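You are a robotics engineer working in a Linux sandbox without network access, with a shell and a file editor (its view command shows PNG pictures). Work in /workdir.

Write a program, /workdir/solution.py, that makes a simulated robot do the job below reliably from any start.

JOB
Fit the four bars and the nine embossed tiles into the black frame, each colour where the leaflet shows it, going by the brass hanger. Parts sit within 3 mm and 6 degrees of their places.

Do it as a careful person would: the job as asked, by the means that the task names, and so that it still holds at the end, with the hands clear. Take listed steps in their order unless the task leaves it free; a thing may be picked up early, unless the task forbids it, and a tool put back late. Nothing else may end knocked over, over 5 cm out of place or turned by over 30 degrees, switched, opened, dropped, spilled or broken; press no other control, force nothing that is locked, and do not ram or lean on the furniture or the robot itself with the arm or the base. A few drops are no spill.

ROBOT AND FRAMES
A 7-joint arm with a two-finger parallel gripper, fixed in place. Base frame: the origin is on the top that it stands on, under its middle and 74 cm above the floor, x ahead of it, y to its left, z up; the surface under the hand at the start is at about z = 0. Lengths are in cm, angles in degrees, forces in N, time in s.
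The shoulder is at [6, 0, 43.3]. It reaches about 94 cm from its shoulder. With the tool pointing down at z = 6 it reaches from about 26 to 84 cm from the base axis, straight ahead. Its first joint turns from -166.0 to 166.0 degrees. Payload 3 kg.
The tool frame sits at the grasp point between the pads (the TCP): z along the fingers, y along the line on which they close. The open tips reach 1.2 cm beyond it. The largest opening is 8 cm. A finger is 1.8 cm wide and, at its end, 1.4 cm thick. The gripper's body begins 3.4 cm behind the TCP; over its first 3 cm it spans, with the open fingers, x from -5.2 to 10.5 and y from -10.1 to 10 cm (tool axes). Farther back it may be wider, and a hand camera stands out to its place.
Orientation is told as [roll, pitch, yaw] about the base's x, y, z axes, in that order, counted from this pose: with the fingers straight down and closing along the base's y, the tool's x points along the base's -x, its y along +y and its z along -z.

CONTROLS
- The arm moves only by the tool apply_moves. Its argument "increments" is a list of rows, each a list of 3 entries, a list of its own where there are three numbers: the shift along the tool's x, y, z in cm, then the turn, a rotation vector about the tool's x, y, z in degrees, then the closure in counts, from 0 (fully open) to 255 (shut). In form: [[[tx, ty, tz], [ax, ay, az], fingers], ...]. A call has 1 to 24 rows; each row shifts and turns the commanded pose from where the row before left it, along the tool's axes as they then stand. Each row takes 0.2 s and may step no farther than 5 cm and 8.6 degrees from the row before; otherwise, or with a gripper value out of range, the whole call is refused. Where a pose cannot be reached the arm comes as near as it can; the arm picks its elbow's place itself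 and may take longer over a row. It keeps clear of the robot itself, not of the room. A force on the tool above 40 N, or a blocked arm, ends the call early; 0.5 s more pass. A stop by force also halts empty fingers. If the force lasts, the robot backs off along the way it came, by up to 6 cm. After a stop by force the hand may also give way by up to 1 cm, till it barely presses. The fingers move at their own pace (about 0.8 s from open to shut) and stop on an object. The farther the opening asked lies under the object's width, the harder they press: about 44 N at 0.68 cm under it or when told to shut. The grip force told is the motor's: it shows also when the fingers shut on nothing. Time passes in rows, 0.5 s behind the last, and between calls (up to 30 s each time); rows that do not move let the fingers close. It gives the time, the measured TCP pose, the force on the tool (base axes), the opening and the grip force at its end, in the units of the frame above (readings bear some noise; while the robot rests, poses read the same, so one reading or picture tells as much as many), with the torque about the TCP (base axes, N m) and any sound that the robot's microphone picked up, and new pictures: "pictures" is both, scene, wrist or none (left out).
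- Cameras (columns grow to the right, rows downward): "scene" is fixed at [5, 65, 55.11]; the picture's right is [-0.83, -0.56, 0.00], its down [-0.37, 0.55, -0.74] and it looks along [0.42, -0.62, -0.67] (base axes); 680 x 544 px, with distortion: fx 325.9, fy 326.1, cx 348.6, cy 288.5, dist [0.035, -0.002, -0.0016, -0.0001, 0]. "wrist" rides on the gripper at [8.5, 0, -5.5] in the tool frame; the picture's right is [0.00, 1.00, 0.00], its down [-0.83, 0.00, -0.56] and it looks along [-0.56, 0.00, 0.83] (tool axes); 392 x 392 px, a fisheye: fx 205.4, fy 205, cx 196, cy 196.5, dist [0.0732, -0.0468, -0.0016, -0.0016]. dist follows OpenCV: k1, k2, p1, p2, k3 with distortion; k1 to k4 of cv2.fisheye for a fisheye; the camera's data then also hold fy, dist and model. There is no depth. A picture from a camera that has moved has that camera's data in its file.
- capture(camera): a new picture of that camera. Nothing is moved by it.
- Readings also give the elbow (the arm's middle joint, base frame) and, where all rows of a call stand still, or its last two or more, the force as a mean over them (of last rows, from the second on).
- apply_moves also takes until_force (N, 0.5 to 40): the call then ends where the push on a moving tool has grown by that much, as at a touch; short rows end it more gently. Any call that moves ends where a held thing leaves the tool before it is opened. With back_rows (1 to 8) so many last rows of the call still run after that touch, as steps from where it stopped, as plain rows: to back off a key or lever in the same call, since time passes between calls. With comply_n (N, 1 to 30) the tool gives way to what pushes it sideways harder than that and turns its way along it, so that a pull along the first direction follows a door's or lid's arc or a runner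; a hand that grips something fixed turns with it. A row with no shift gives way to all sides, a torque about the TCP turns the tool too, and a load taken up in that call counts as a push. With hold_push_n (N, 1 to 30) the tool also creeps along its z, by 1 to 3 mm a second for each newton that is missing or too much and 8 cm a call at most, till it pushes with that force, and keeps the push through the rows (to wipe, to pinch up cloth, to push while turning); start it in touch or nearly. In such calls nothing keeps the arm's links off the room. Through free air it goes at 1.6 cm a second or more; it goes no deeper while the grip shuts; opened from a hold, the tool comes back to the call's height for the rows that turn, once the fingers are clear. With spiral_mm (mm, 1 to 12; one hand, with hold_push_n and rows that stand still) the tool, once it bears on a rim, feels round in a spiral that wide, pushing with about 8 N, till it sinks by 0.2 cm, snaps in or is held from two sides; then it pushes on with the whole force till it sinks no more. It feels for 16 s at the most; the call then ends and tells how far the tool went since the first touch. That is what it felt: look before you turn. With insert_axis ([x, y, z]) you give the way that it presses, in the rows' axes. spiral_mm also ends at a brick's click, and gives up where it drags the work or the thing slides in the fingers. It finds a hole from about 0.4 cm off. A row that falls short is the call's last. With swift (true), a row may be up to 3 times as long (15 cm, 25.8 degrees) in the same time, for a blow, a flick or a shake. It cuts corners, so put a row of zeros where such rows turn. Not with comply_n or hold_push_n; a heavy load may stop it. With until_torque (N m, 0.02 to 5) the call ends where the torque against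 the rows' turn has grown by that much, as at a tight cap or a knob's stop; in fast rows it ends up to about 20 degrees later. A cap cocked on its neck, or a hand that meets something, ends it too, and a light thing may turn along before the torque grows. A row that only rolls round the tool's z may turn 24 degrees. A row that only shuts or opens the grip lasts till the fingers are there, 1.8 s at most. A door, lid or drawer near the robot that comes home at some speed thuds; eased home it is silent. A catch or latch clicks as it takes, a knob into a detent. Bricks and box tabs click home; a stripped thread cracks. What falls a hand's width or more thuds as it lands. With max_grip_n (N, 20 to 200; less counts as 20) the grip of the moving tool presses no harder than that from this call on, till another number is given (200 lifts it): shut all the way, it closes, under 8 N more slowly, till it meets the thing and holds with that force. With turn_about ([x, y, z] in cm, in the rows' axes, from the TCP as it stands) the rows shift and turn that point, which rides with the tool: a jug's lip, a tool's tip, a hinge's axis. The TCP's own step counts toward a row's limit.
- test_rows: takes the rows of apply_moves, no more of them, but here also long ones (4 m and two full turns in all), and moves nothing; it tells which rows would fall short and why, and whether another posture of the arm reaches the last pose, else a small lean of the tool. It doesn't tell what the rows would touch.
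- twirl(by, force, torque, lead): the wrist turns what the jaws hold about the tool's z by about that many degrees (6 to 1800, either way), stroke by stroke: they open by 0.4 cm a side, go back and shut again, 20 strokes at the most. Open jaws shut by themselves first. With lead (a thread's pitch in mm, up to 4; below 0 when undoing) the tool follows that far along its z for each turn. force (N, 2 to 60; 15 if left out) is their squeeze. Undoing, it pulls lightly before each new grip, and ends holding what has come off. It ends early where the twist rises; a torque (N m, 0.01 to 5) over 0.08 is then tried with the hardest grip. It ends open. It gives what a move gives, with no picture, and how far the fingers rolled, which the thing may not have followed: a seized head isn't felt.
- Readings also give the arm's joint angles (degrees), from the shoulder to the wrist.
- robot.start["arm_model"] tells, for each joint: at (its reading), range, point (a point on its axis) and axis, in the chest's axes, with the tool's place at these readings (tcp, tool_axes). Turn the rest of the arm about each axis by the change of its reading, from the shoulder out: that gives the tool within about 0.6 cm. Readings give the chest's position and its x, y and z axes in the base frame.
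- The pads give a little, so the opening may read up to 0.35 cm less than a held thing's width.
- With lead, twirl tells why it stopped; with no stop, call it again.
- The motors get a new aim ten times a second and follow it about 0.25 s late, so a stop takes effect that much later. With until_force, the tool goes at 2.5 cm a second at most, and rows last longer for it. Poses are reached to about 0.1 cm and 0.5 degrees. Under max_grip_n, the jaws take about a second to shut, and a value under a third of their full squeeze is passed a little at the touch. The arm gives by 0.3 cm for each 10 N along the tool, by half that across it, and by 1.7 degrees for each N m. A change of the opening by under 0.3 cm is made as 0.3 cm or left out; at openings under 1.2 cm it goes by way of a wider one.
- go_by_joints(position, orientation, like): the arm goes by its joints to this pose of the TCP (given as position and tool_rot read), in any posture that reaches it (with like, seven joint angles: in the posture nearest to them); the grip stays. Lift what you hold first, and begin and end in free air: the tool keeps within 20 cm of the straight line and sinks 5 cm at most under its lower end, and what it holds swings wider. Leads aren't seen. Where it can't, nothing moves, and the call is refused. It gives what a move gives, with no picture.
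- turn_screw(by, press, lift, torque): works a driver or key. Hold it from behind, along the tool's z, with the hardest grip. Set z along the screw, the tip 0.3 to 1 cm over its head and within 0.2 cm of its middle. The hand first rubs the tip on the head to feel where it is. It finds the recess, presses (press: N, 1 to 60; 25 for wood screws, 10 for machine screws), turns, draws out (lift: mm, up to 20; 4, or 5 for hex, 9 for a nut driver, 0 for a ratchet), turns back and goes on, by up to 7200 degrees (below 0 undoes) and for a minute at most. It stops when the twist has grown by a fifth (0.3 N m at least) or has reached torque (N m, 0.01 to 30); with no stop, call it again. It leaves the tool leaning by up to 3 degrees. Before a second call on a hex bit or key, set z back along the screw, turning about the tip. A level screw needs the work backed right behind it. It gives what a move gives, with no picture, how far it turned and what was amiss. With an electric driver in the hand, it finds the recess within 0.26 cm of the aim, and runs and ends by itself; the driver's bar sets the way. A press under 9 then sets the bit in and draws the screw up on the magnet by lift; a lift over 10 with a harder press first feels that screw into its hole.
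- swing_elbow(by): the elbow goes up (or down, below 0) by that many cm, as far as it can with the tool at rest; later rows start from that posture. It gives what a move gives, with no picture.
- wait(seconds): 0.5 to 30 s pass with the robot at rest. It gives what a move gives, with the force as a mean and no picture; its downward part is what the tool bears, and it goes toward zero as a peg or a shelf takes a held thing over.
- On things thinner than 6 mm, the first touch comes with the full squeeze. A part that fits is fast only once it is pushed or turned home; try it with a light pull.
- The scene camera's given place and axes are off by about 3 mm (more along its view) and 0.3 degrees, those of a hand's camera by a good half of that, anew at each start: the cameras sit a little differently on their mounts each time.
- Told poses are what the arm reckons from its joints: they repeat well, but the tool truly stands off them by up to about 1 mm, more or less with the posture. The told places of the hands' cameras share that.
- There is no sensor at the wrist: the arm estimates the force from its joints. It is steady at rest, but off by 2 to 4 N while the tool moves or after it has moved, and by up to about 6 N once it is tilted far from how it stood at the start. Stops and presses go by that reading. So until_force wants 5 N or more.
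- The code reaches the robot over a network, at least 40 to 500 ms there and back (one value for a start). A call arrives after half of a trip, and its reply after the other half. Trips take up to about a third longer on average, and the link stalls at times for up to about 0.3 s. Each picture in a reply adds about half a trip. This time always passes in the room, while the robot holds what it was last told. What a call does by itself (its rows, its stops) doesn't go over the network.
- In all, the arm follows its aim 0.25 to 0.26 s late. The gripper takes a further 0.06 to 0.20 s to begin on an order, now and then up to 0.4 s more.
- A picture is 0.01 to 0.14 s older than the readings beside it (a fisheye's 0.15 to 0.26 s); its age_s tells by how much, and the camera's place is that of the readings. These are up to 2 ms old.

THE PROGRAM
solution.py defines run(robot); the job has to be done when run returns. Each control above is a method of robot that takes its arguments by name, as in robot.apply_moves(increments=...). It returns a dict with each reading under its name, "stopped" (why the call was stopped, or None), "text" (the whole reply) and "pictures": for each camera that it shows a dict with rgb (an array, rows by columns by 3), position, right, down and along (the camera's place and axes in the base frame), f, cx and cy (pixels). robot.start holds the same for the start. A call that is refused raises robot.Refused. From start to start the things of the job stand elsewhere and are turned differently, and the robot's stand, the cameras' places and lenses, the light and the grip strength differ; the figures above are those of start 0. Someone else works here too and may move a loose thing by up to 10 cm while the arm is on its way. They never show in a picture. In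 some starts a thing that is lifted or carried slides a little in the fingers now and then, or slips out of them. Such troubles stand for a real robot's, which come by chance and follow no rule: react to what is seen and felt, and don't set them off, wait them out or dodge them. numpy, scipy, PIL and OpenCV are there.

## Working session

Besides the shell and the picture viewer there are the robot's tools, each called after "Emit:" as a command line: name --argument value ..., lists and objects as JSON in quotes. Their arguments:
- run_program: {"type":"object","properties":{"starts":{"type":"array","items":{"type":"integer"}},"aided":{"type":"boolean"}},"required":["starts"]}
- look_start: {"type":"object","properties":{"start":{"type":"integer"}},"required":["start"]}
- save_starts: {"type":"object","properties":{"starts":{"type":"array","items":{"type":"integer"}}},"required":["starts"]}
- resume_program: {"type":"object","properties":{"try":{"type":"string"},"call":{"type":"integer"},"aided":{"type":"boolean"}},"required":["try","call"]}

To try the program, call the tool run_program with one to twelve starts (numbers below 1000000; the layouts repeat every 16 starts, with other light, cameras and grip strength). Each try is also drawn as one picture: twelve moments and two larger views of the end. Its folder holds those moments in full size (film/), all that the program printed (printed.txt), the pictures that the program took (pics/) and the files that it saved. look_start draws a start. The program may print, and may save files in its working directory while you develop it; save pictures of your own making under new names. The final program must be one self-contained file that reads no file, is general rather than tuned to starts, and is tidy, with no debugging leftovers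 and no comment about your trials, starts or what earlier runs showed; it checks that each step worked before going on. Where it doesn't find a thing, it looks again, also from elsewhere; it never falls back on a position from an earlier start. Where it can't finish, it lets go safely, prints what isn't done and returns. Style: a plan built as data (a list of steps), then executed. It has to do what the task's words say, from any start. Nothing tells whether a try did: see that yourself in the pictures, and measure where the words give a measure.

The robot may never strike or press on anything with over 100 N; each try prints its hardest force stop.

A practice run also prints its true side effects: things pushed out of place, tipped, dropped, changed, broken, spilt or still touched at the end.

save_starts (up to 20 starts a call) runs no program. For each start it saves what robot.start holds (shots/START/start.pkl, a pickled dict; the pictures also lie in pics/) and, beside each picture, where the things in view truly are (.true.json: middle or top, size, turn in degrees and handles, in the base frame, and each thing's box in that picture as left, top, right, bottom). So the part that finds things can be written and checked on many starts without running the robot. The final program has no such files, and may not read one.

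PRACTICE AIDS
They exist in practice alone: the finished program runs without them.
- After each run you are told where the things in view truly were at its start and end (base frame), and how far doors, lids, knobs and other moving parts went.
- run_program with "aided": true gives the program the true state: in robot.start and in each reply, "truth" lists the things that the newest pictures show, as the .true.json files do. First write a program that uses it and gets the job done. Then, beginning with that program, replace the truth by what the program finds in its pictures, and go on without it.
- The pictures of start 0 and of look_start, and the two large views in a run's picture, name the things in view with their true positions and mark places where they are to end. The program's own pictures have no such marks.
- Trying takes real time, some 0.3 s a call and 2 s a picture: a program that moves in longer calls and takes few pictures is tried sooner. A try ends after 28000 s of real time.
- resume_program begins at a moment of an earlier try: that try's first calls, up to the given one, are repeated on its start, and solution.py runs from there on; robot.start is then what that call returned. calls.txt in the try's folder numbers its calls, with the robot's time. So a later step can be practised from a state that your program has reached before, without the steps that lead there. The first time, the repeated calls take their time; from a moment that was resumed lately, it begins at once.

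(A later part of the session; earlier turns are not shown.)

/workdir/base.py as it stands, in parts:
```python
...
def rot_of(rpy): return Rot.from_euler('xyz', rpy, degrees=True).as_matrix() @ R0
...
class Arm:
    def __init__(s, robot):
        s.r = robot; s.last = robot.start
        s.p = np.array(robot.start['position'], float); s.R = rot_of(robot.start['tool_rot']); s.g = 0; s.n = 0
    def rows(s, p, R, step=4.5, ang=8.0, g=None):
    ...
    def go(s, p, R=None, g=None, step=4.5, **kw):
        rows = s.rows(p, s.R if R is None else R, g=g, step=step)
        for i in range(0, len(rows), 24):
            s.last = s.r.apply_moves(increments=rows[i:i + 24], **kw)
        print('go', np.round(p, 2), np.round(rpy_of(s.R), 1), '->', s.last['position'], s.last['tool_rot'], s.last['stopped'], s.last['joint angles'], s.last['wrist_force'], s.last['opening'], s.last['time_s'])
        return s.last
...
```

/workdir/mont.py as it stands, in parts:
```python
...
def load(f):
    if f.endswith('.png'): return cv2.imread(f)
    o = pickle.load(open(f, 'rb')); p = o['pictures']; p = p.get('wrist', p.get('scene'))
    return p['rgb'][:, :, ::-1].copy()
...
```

View /workdir/v/a.png

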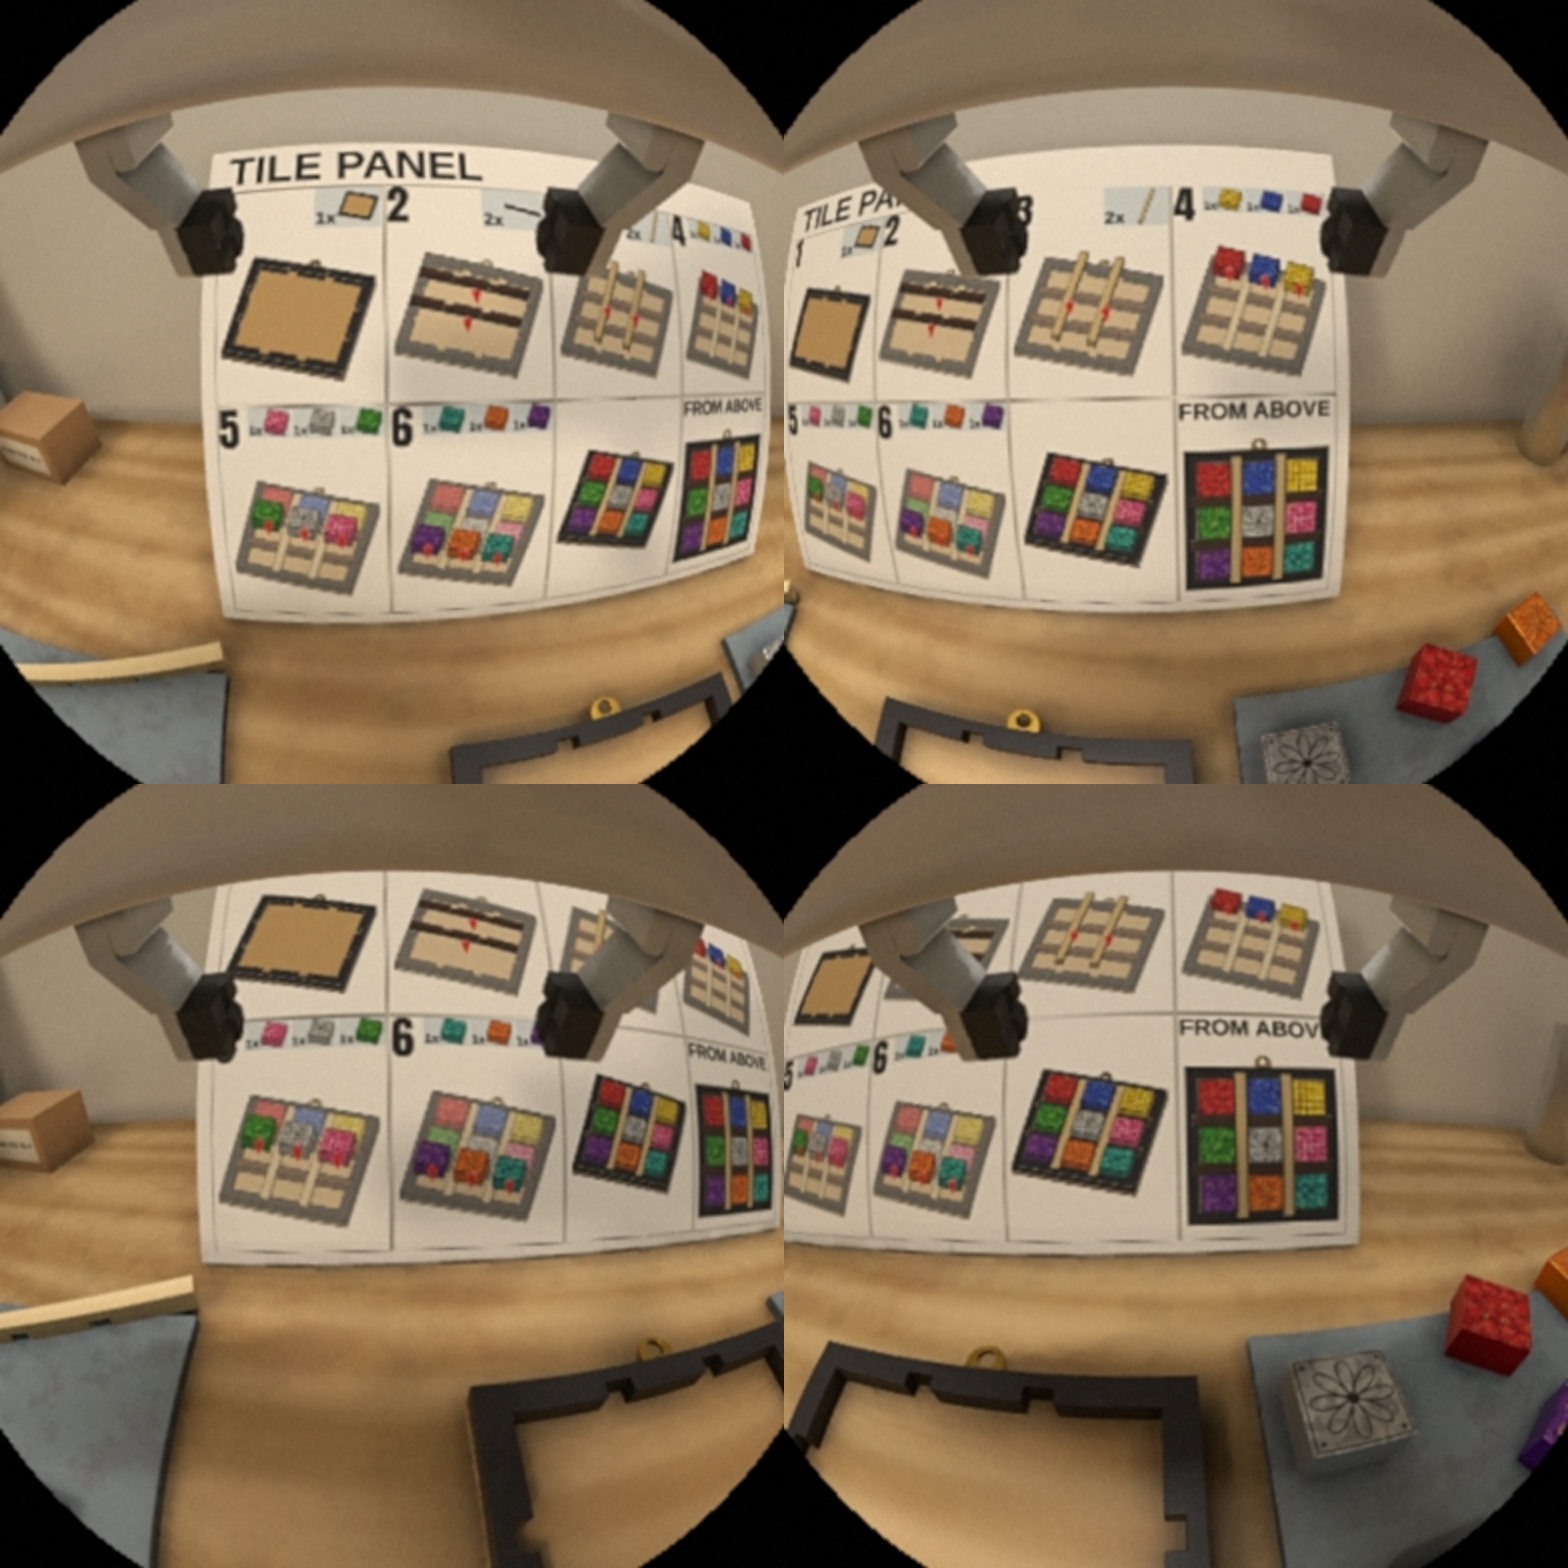

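View /workdir/v/b.png

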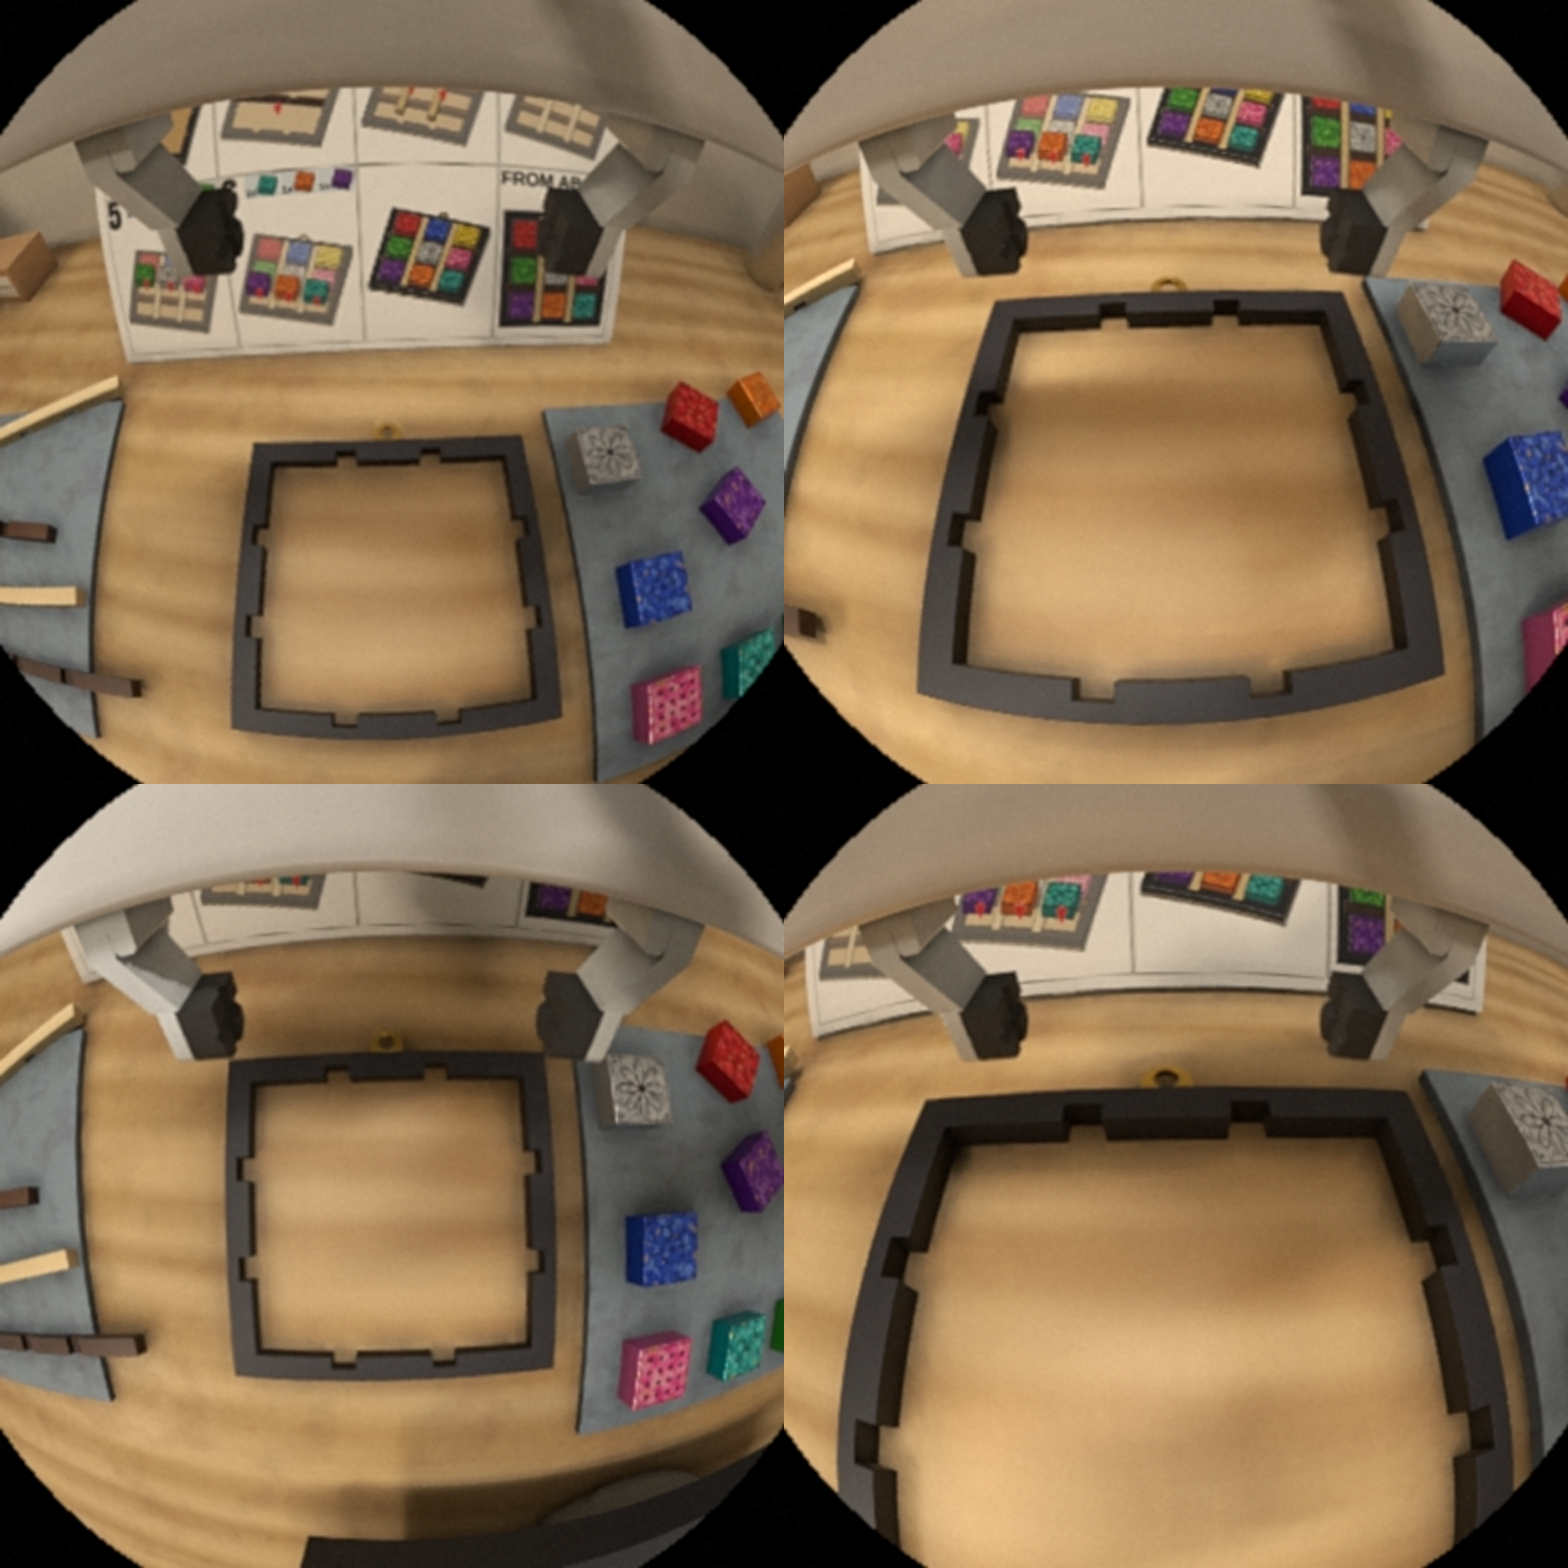

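View /workdir/v/c.png

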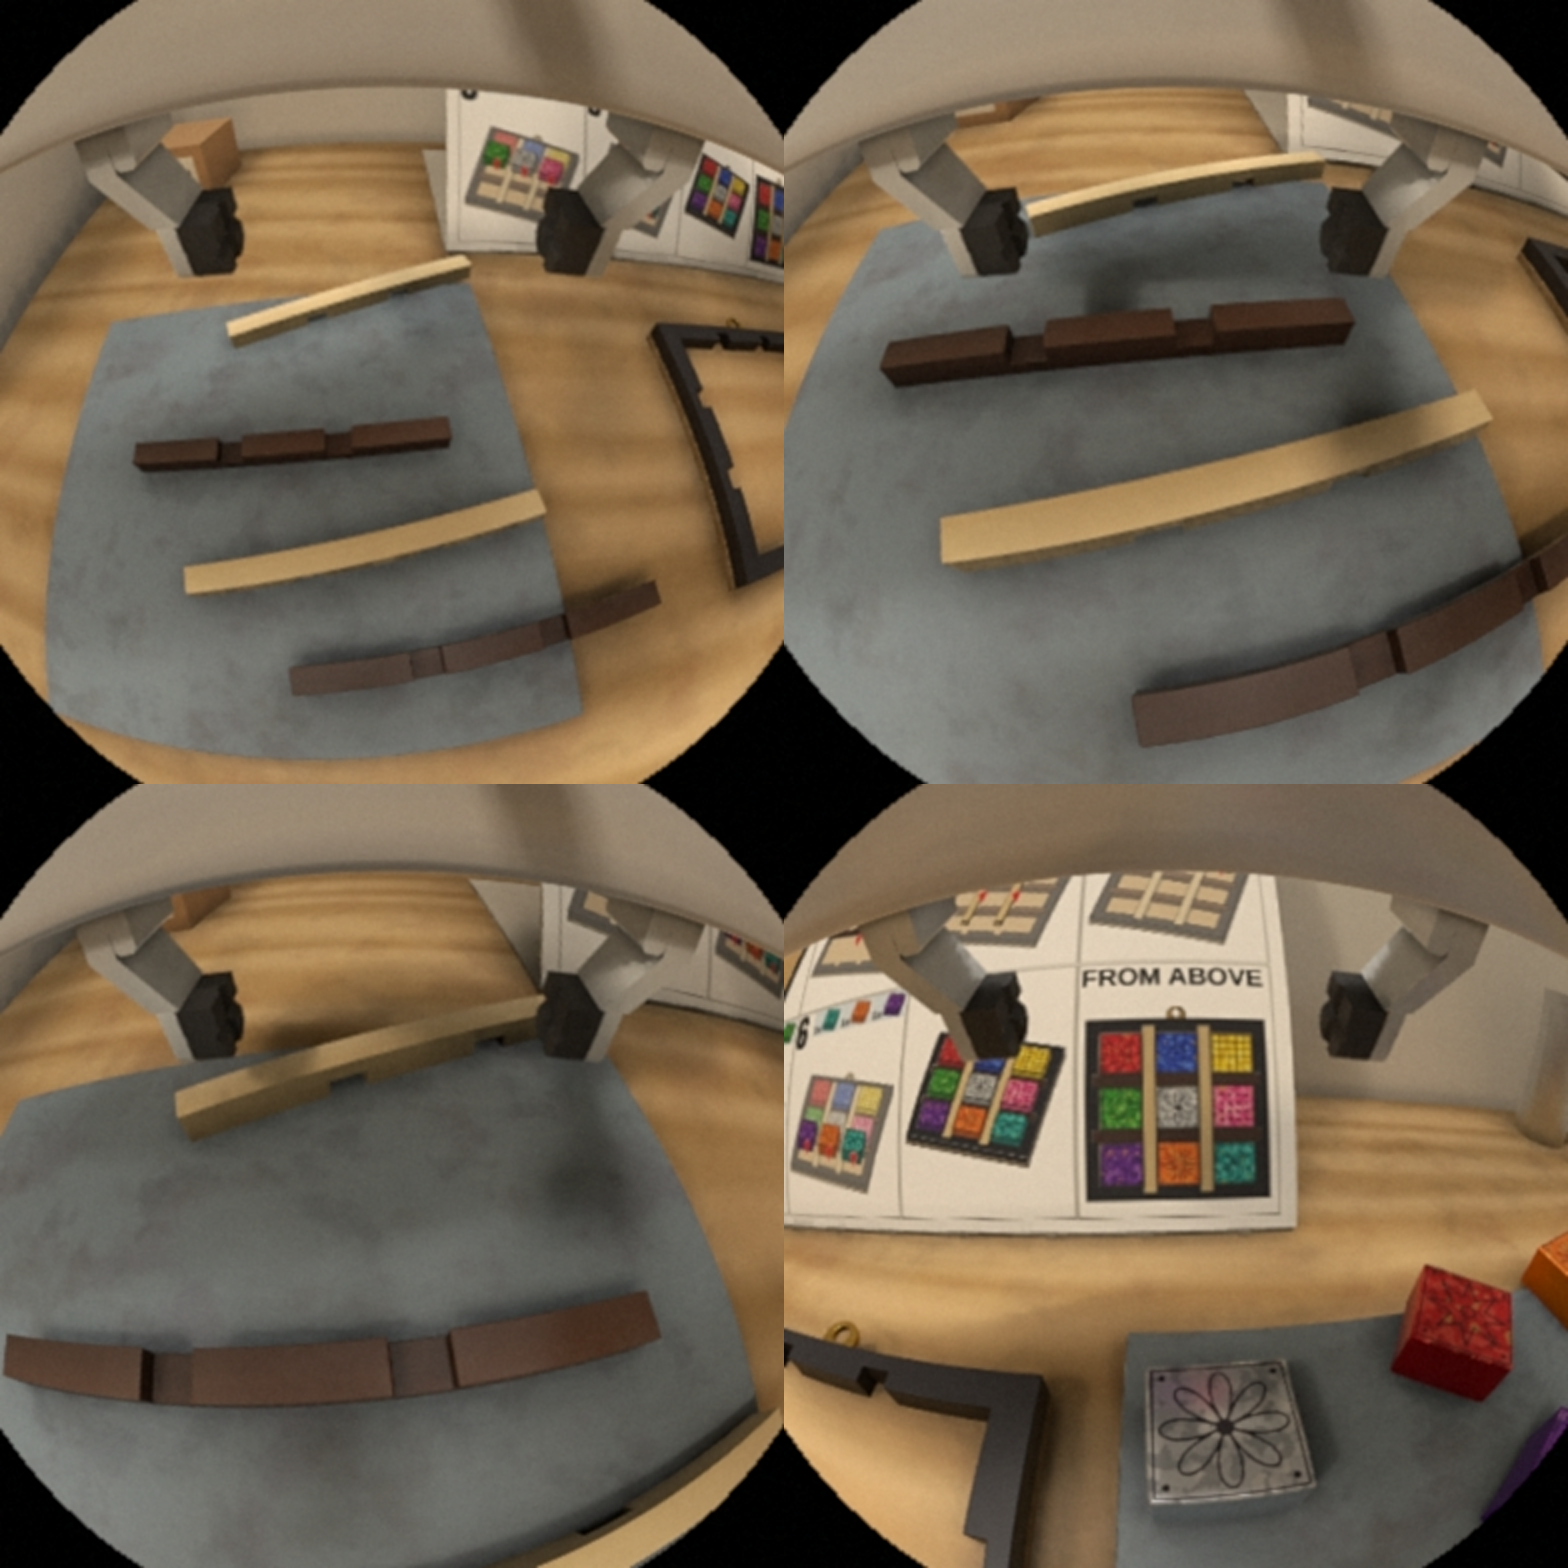

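View /workdir/v/d.png

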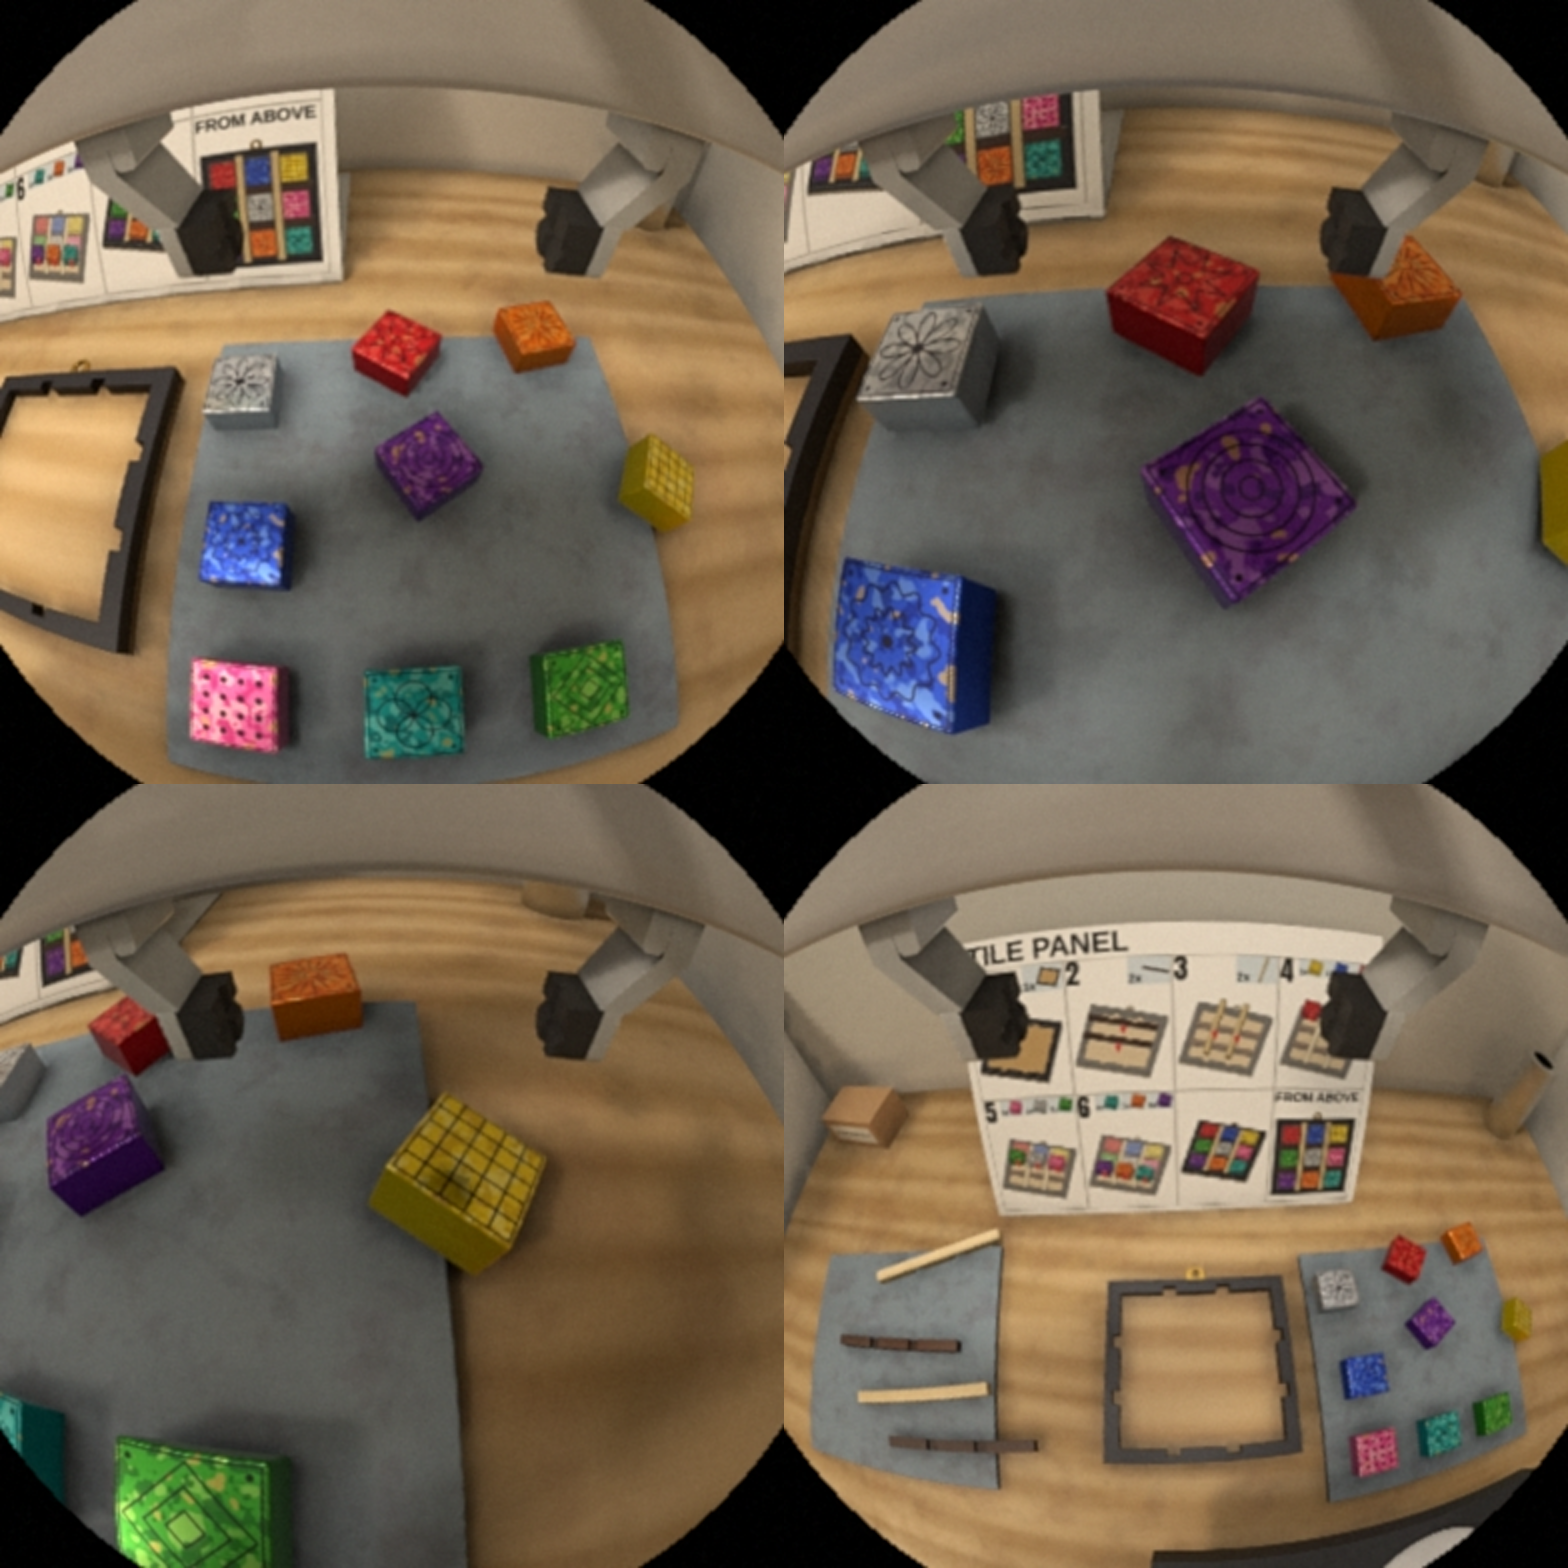

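```bash
cd /workdir; cat > cam.py <<'EOF'
import numpy as np, cv2, pickle
from scipy.spatial.transform import Rotation as Rot
class V:
    def __init__(s, p):
        s.rgb = p['rgb']; s.c = np.array(p['position'], float)
        A = np.array([p['right'], p['down'], p['along']], float); u, _, vt = np.linalg.svd(A); s.A = u @ vt
        s.f = np.array([p['f'], p['fy']]); s.o = np.array([p['cx'], p['cy']]); s.k = np.array(p['dist']); s.fish = p['model'] == 'fisheye'
    def proj(s, P, d=None):
        q = (np.asarray(P, float) - s.c) @ s.A.T
        if d is not None: q = (q - d[:3]) @ Rot.from_rotvec(d[3:]).as_matrix()
        k = s.k
        if s.fish:
            r = np.hypot(q[..., 0], q[..., 1]) + 1e-12; t = np.arctan2(r, q[..., 2]); t2 = t * t
            m = t * (1 + t2 * (k[0] + t2 * (k[1] + t2 * (k[2] + t2 * k[3])))) / r
            return q[..., :2] * m[..., None] * s.f + s.o
        x = q[..., 0] / q[..., 2]; y = q[..., 1] / q[..., 2]; r2 = x * x + y * y; m = 1 + r2 * (k[0] + r2 * (k[1] + r2 * k[4]))
        return np.stack([x * m + 2 * k[2] * x * y + k[3] * (r2 + 2 * x * x), y * m + k[2] * (r2 + 2 * y * y) + 2 * k[3] * x * y], -1) * s.f + s.o
    def ray(s, uv):
        K = np.array([[s.f[0], 0, s.o[0]], [0, s.f[1], s.o[1]], [0, 0, 1]]); uv = np.array(uv, float).reshape(-1, 1, 2)
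        q = (cv2.fisheye.undistortPoints(uv, K, s.k) if s.fish else cv2.undistortPoints(uv, K, s.k)).reshape(-1, 2)
        q = np.c_[q, np.ones(len(q))] @ s.A
        return q / np.linalg.norm(q, axis=1)[:, None]
    def hit(s, uv, z):
        r = s.ray(uv); return s.c + r * ((z - s.c[2]) / r[:, 2:])
    def plane(s, o, a, b, na, nb):
        i, j = np.meshgrid(np.arange(na), np.arange(nb))
        uv = s.proj(np.array(o) + i[..., None] * np.array(a) + j[..., None] * np.array(b)).astype(np.float32)
        return cv2.remap(s.rgb, uv[..., 0], uv[..., 1], cv2.INTER_CUBIC)
def lv(f, cam='wrist'): return V(pickle.load(open(f, 'rb'))['pictures'][cam])
EOF
python3 - <<'EOF'
from cam import *
ims=[]
for s in [0,1,3,10,13,14,8,5]:
    v=lv(f'shots/{s}/start.pkl','scene')
    im=v.plane([30,30,10],[0,-.15,0],[-.15,0,0],400,400)[:,:,::-1].copy()
    for x in range(-20,31,10): cv2.line(im,(0,int((30-x)/.15)),(399,int((30-x)/.15)),(0,255,0),1); cv2.putText(im,str(x),(0,int((30-x)/.15)),0,.4,(0,255,255))
    for y in range(-20,31,10): cv2.line(im,(int((30-y)/.15),0),(int((30-y)/.15),399),(0,255,0),1); cv2.putText(im,str(y),(int((30-y)/.15),12),0,.4,(0,255,255))
    ims.append(im)
cv2.imwrite('v/a.png',np.vstack([np.hstack(ims[:4]),np.hstack(ims[4:])]))
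ims=[]
for s in [0,1,2,9,10,13,15,6,8]:
    d=pickle.load(open(f'shots/{s}/start.pkl','rb'));v=V(d['pictures']['scene'])
    uv=v.proj(np.array(d['position'])+[-2,0,10]); dist=np.linalg.norm(np.array(d['position'])-v.c)
    r=int(v.f[0]*19/dist)
    im=cv2.getRectSubPix(v.rgb,(2*r,2*r),tuple(map(float,uv)))
    ims.append(cv2.resize(im[:,:,::-1],(500,500),interpolation=cv2.INTER_CUBIC))
cv2.imwrite('v/b.png',np.vstack([np.hstack(ims[i:i+3]) for i in (0,3,6)]))
EOF
```

```text
(no output)
```

View /workdir/v/a.png

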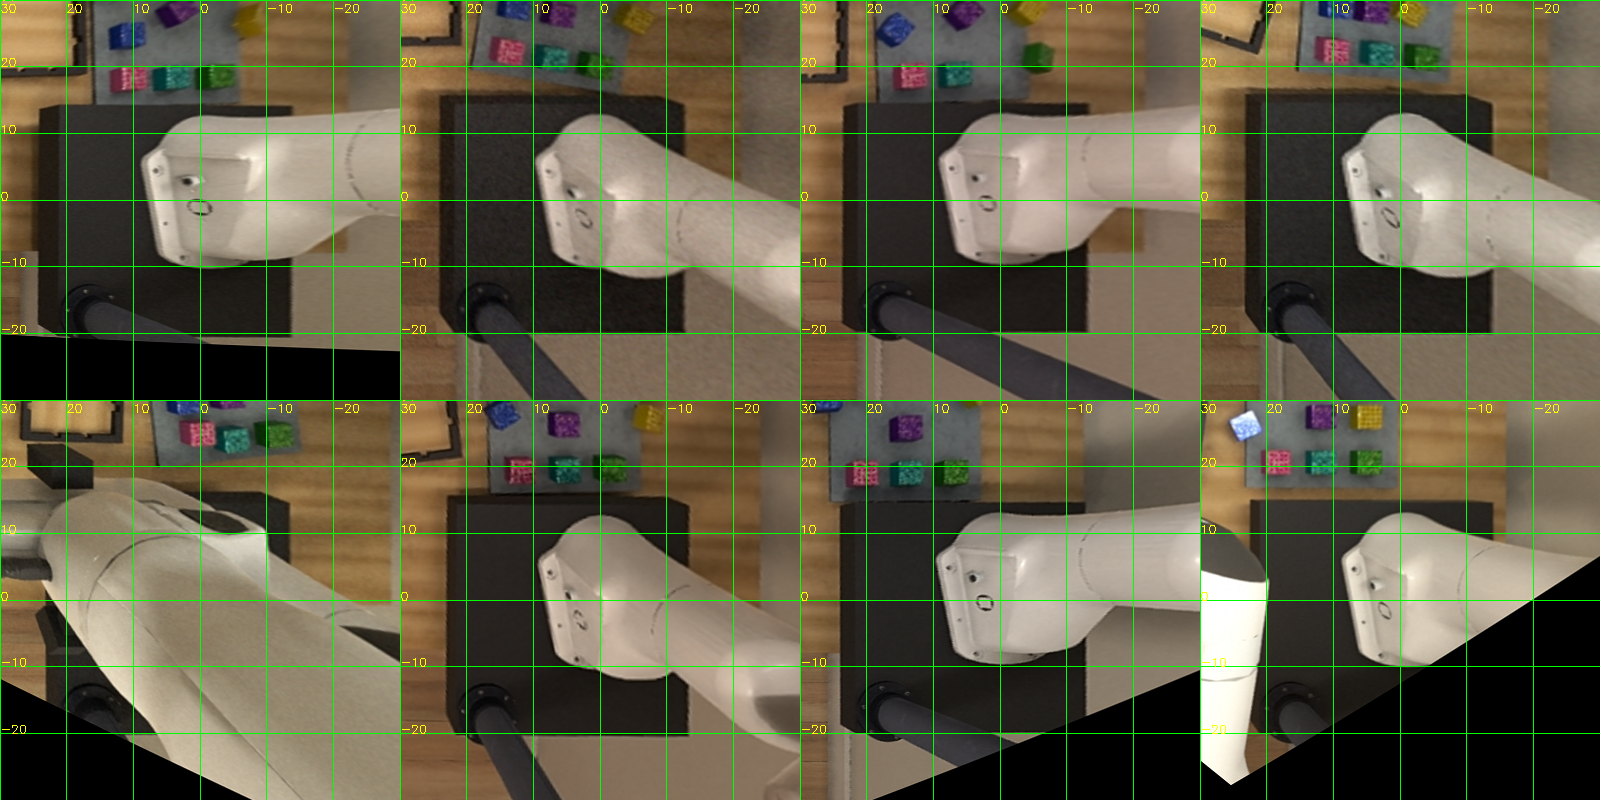

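View /workdir/v/b.png

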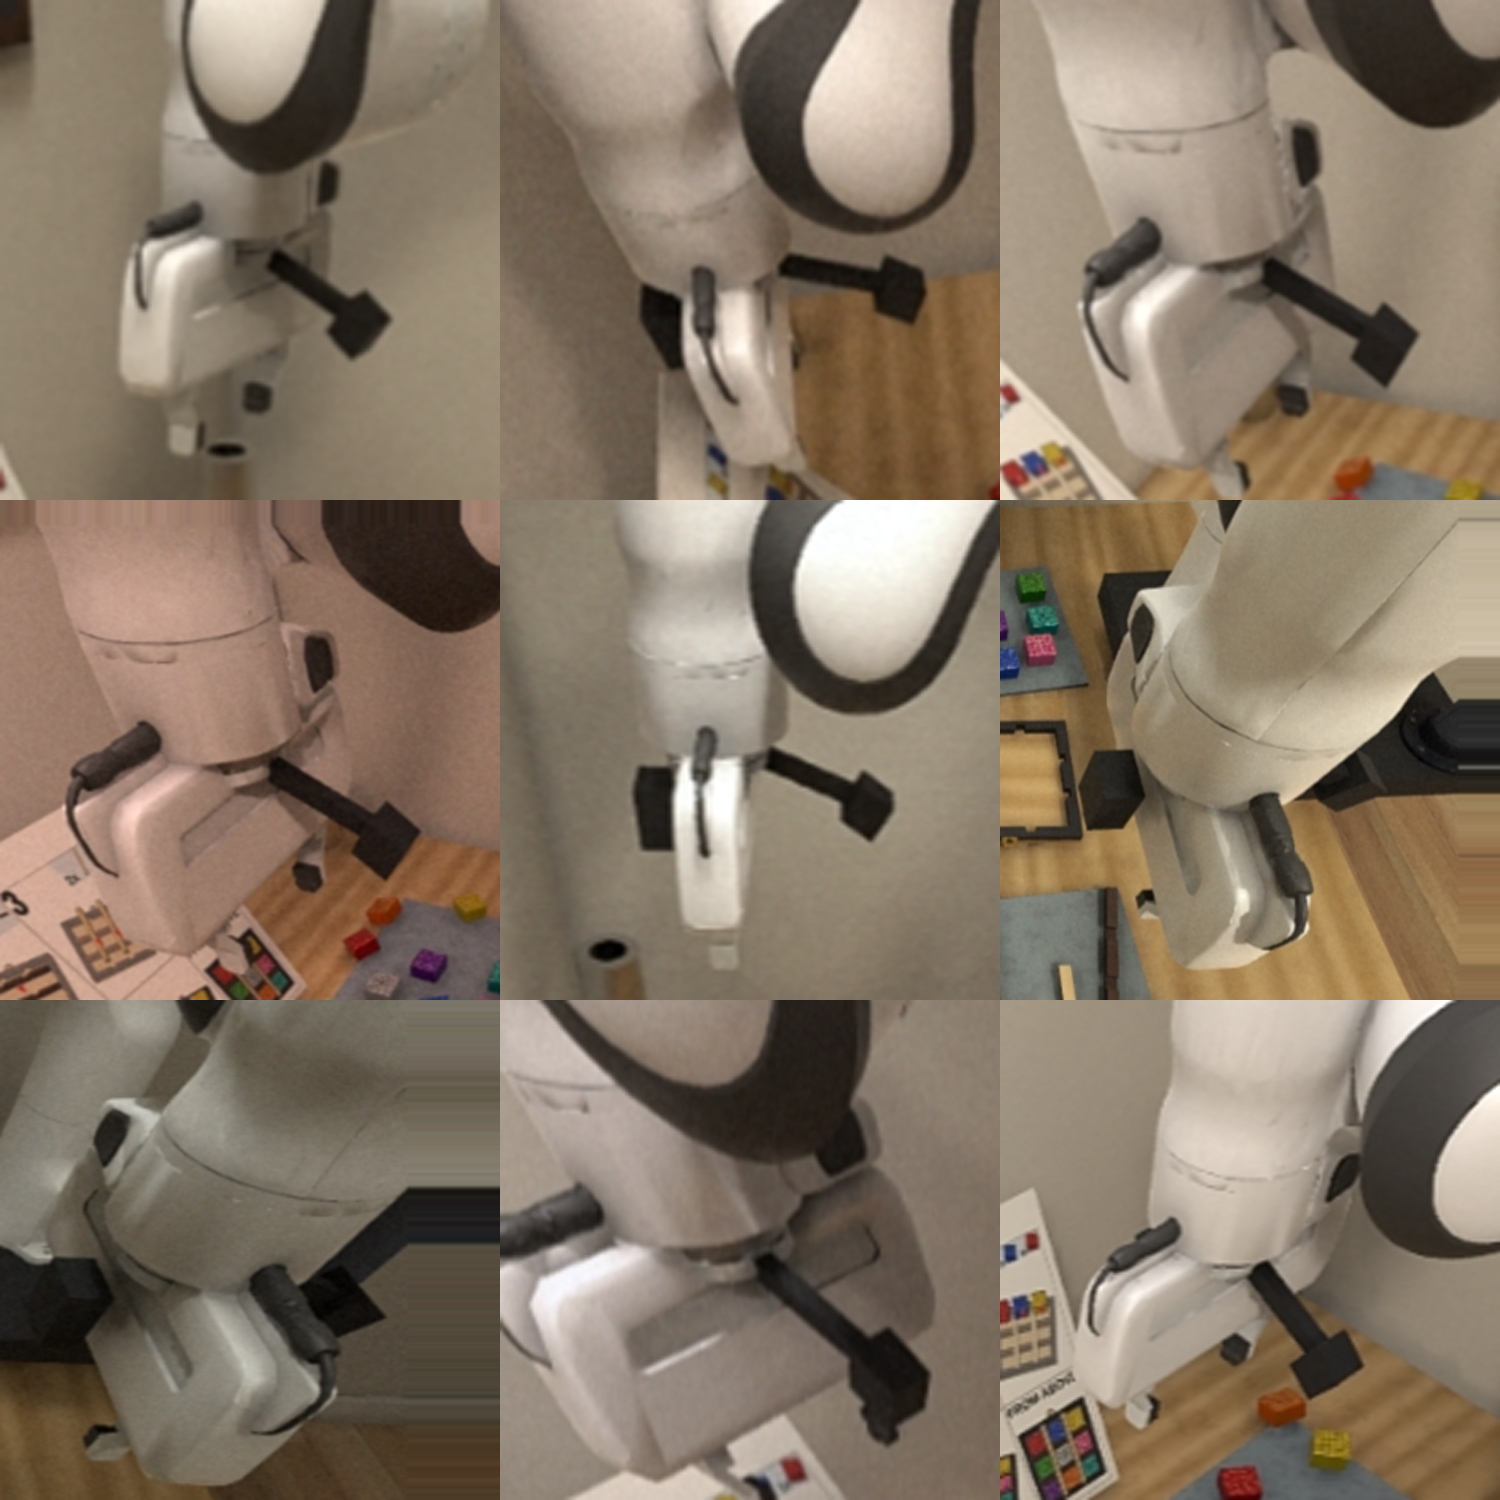

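```bash
cd /workdir; cat base.py > solution.py; cat >> solution.py <<'EOF'
def tr(robot, a, p, R):
    d = np.array(p, float) - a.p
    rv = np.degrees(Rot.from_matrix(a.R.T @ R).as_rotvec())
    return robot.test_rows(increments=[[list(map(float, a.R.T @ d)), list(map(float, rv)), 0]])['text']
def pose(yaw, tilt):
    return Rot.from_euler('z', yaw, degrees=True).as_matrix() @ rot_of([0, tilt, 0])
def run(robot):
    a = Arm(robot)
    a.go([46, 13, 36]); a.go([36, 5, 30]); a.go([36, 0, 14])
    for yaw, sg in ((0, 1), (90, 0), (180, -1)):
        a.go([36, 0, 14], pose(yaw, 0))
        for p in ([28, 0, 3.4], [26, 0, 3.4], [24, 0, 3.4], [22, 0, 3.4], [20.4, 0, 3.4], [17.5, 0, 3.4], [17.5, -8, 3.4], [17.3, 7, 3.4], [20, -14, 3.4], [24, 9, 2.6]):
            for t in ((0, 10, 20, 30, 40) if sg else (0,)):
                print(yaw, t, p, tr(robot, a, p, pose(yaw, sg * t)))
    print(robot.swing_elbow(by=10)['text'])
    print(robot.go_by_joints(position=[34, 20, 14], orientation=[0, 0, 90], like=[35, 0, 0, 150, 0, 30, -55])['text'])
    print(robot.go_by_joints(position=[34, 20, 14], orientation=[0, 0, 90], like=[35, 0, 0, 150, 0, 30, -55])['text'])
    print(robot.go_by_joints(position=[34, 20, 14], orientation=[0, 0, 90], like=[5, 20, 30, 150, -30, 30, -25])['text'])
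EOF
```

```text
(no output)
```

Emit:
run_program --starts '[14]'

```text
start 14: the program ran to its end; ended at 55 s after 120 calls; force stops 0; side effects: none; picture: runs/004_start14/film.png
truly, at the start (base frame, cm): tile frame middle [27.6, 26.6, 0.9], turned -84.0 degrees; dark bar middle [14.0, 46.4, 1.4], turned -68.0 degrees; dark bar middle [25.8, 55.6, 1.4], turned -78.0 degrees; pale bar middle [20.9, 54.6, 1.4], turned -78.0 degrees; pale bar middle [32.6, 62.2, 1.4], turned -35.0 degrees; purple embossed tile middle [24.9, -0.3, 1.9], turned -89.0 degrees; orange embossed tile middle [37.4, -16.4, 1.5], turned 38.0 degrees; teal embossed tile middle [17.3, -0.4, 1.9], turned -89.0 degrees; green embossed tile middle [17.5, -8.0, 1.9], turned -89.0 degrees; silver embossed tile middle [34.4, 10.2, 1.9], turned -35.0 degrees; pink embossed tile middle [17.1, 7.2, 1.9], turned -89.0 degrees; red embossed tile middle [35.2, -5.5, 1.9], turned -71.0 degrees; blue embossed tile middle [26.7, 10.3, 1.9], turned -57.0 degrees; yellow embossed tile middle [25.8, -14.7, 1.8], turned 163.0 degrees; tile panel leaflet middle [51.0, 25.2, 13.3], turned -89.0 degrees; inked tile board middle [25.9, -1.2, 0.4], turned -89.0 degrees
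truly, at the end (base frame, cm): tile frame middle [27.6, 26.6, 0.9], turned -84.0 degrees; dark bar middle [14.0, 46.4, 1.4], turned -68.0 degrees; dark bar middle [25.8, 55.6, 1.4], turned -78.0 degrees; pale bar middle [20.9, 54.6, 1.4], turned -78.0 degrees; pale bar middle [32.6, 62.2, 1.4], turned -35.0 degrees; purple embossed tile middle [24.9, -0.3, 1.9], turned -89.0 degrees; orange embossed tile middle [37.4, -16.4, 1.5], turned 38.0 degrees; teal embossed tile middle [17.3, -0.4, 1.9], turned -89.0 degrees; green embossed tile middle [17.5, -8.0, 1.9], turned -89.0 degrees; silver embossed tile middle [34.4, 10.2, 1.9], turned -35.0 degrees; pink embossed tile middle [17.1, 7.2, 1.9], turned -89.0 degrees; blue embossed tile middle [26.7, 10.3, 1.9], turned -57.0 degrees; tile panel leaflet middle [51.0, 25.2, 13.3], turned -89.0 degrees; inked tile board middle [25.9, -1.2, 0.4], turned -89.0 degrees; frame bar board middle [24.1, 56.3, 0.4], turned -78.0 degrees
es about the base axes)
180 10 [17.3, 7, 3.4] would fall short: row 1 (row 1: the arm would meet the robot's body; short by 2.4 cm and 1.0 degrees; no clear posture reaches the last pose from here; it does with the tool turned by [-21.0, 21.0, 4.0] degrees about the base axes)
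180 20 [17.3, 7, 3.4] would fall short: row 1 (row 1: the arm would meet the robot's body; short by 1.1 cm and 1.0 degrees; no clear posture reaches the last pose from here; it does with the tool turned by [-10.0, 11.0, 4.0] degrees about the base axes)
180 30 [17.3, 7, 3.4] every row is in reach
180 40 [17.3, 7, 3.4] every row is in reach
180 0 [20, -14, 3.4] every row is in reach
180 10 [20, -14, 3.4] every row is in reach
180 20 [20, -14, 3.4] every row is in reach
180 30 [20, -14, 3.4] every row is in reach
180 40 [20, -14, 3.4] every row is in reach
180 0 [24, 9, 2.6] every row is in reach
180 10 [24, 9, 2.6] every row is in reach
180 20 [24, 9, 2.6] every row is in reach
180 30 [24, 9, 2.6] every row is in reach
180 40 [24, 9, 2.6] every row is in reach
time_s: 48.2
position: [35.98, -0.02, 13.97]
tool_rot: [0.1, 0.2, 179.8]
wrist_force: [0.8, 0.1, -0.6]
moment: [-0.02, -0.03, 0.06]
opening: 8.0
gripper_force: 0.0
joint angles: [-23.7, 11.1, 10.1, 167.3, -51.6, 2.5, -142.1]
elbow: [19.39, -4.3, 72.8]
out of reach, approached as far as the arm can: row 1
chest position: [0.01, -0.0, 43.31]
chest axes: [[1.0, 0.0, 0.0], [0.0, 1.0, 0.0], [0.0, 0.0, 1.0]]
time_s: 51.7
position: [34.0, 19.98, 13.98]
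tool_rot: [-0.1, 0.0, 89.9]
wrist_force: [1.1, -0.2, -0.5]
moment: [0.07, 0.01, -0.04]
opening: 8.0
gripper_force: 0.1
joint angles: [21.8, 12.7, 7.7, 163.1, -23.1, 4.5, -37.5]
elbow: [19.52, 6.6, 72.32]
chest position: [0.01, -0.0, 43.31]
chest axes: [[1.0, 0.0, 0.0], [0.0, 1.0, 0.0], [0.0, 0.0, 1.0]]
time_s: 52.8
position: [34.0, 19.97, 13.98]
tool_rot: [-0.1, 0.0, 90.0]
wrist_force: [1.1, -0.1, -0.6]
moment: [0.05, 0.01, -0.03]
opening: 8.0
gripper_force: 0.1
joint angles: [21.8, 12.8, 7.8, 163.1, -23.1, 4.5, -37.6]
elbow: [19.52, 6.6, 72.32]
chest position: [0.01, -0.0, 43.31]
chest axes: [[1.0, 0.0, 0.0], [0.0, 1.0, 0.0], [0.0, 0.0, 1.0]]
time_s: 54.5
position: [33.99, 19.98, 14.01]
tool_rot: [0.0, -0.1, 90.0]
wrist_force: [0.6, -0.4, -0.8]
moment: [0.04, 0.03, -0.07]
opening: 8.0
gripper_force: 0.0
joint angles: [-4.5, 15.8, 27.7, 160.0, -50.5, 9.3, -17.6]
elbow: [21.9, 2.59, 71.71]
chest position: [0.01, -0.0, 43.31]
chest axes: [[1.0, 0.0, 0.0], [0.0, 1.0, 0.0], [0.0, 0.0, 1.0]]
```

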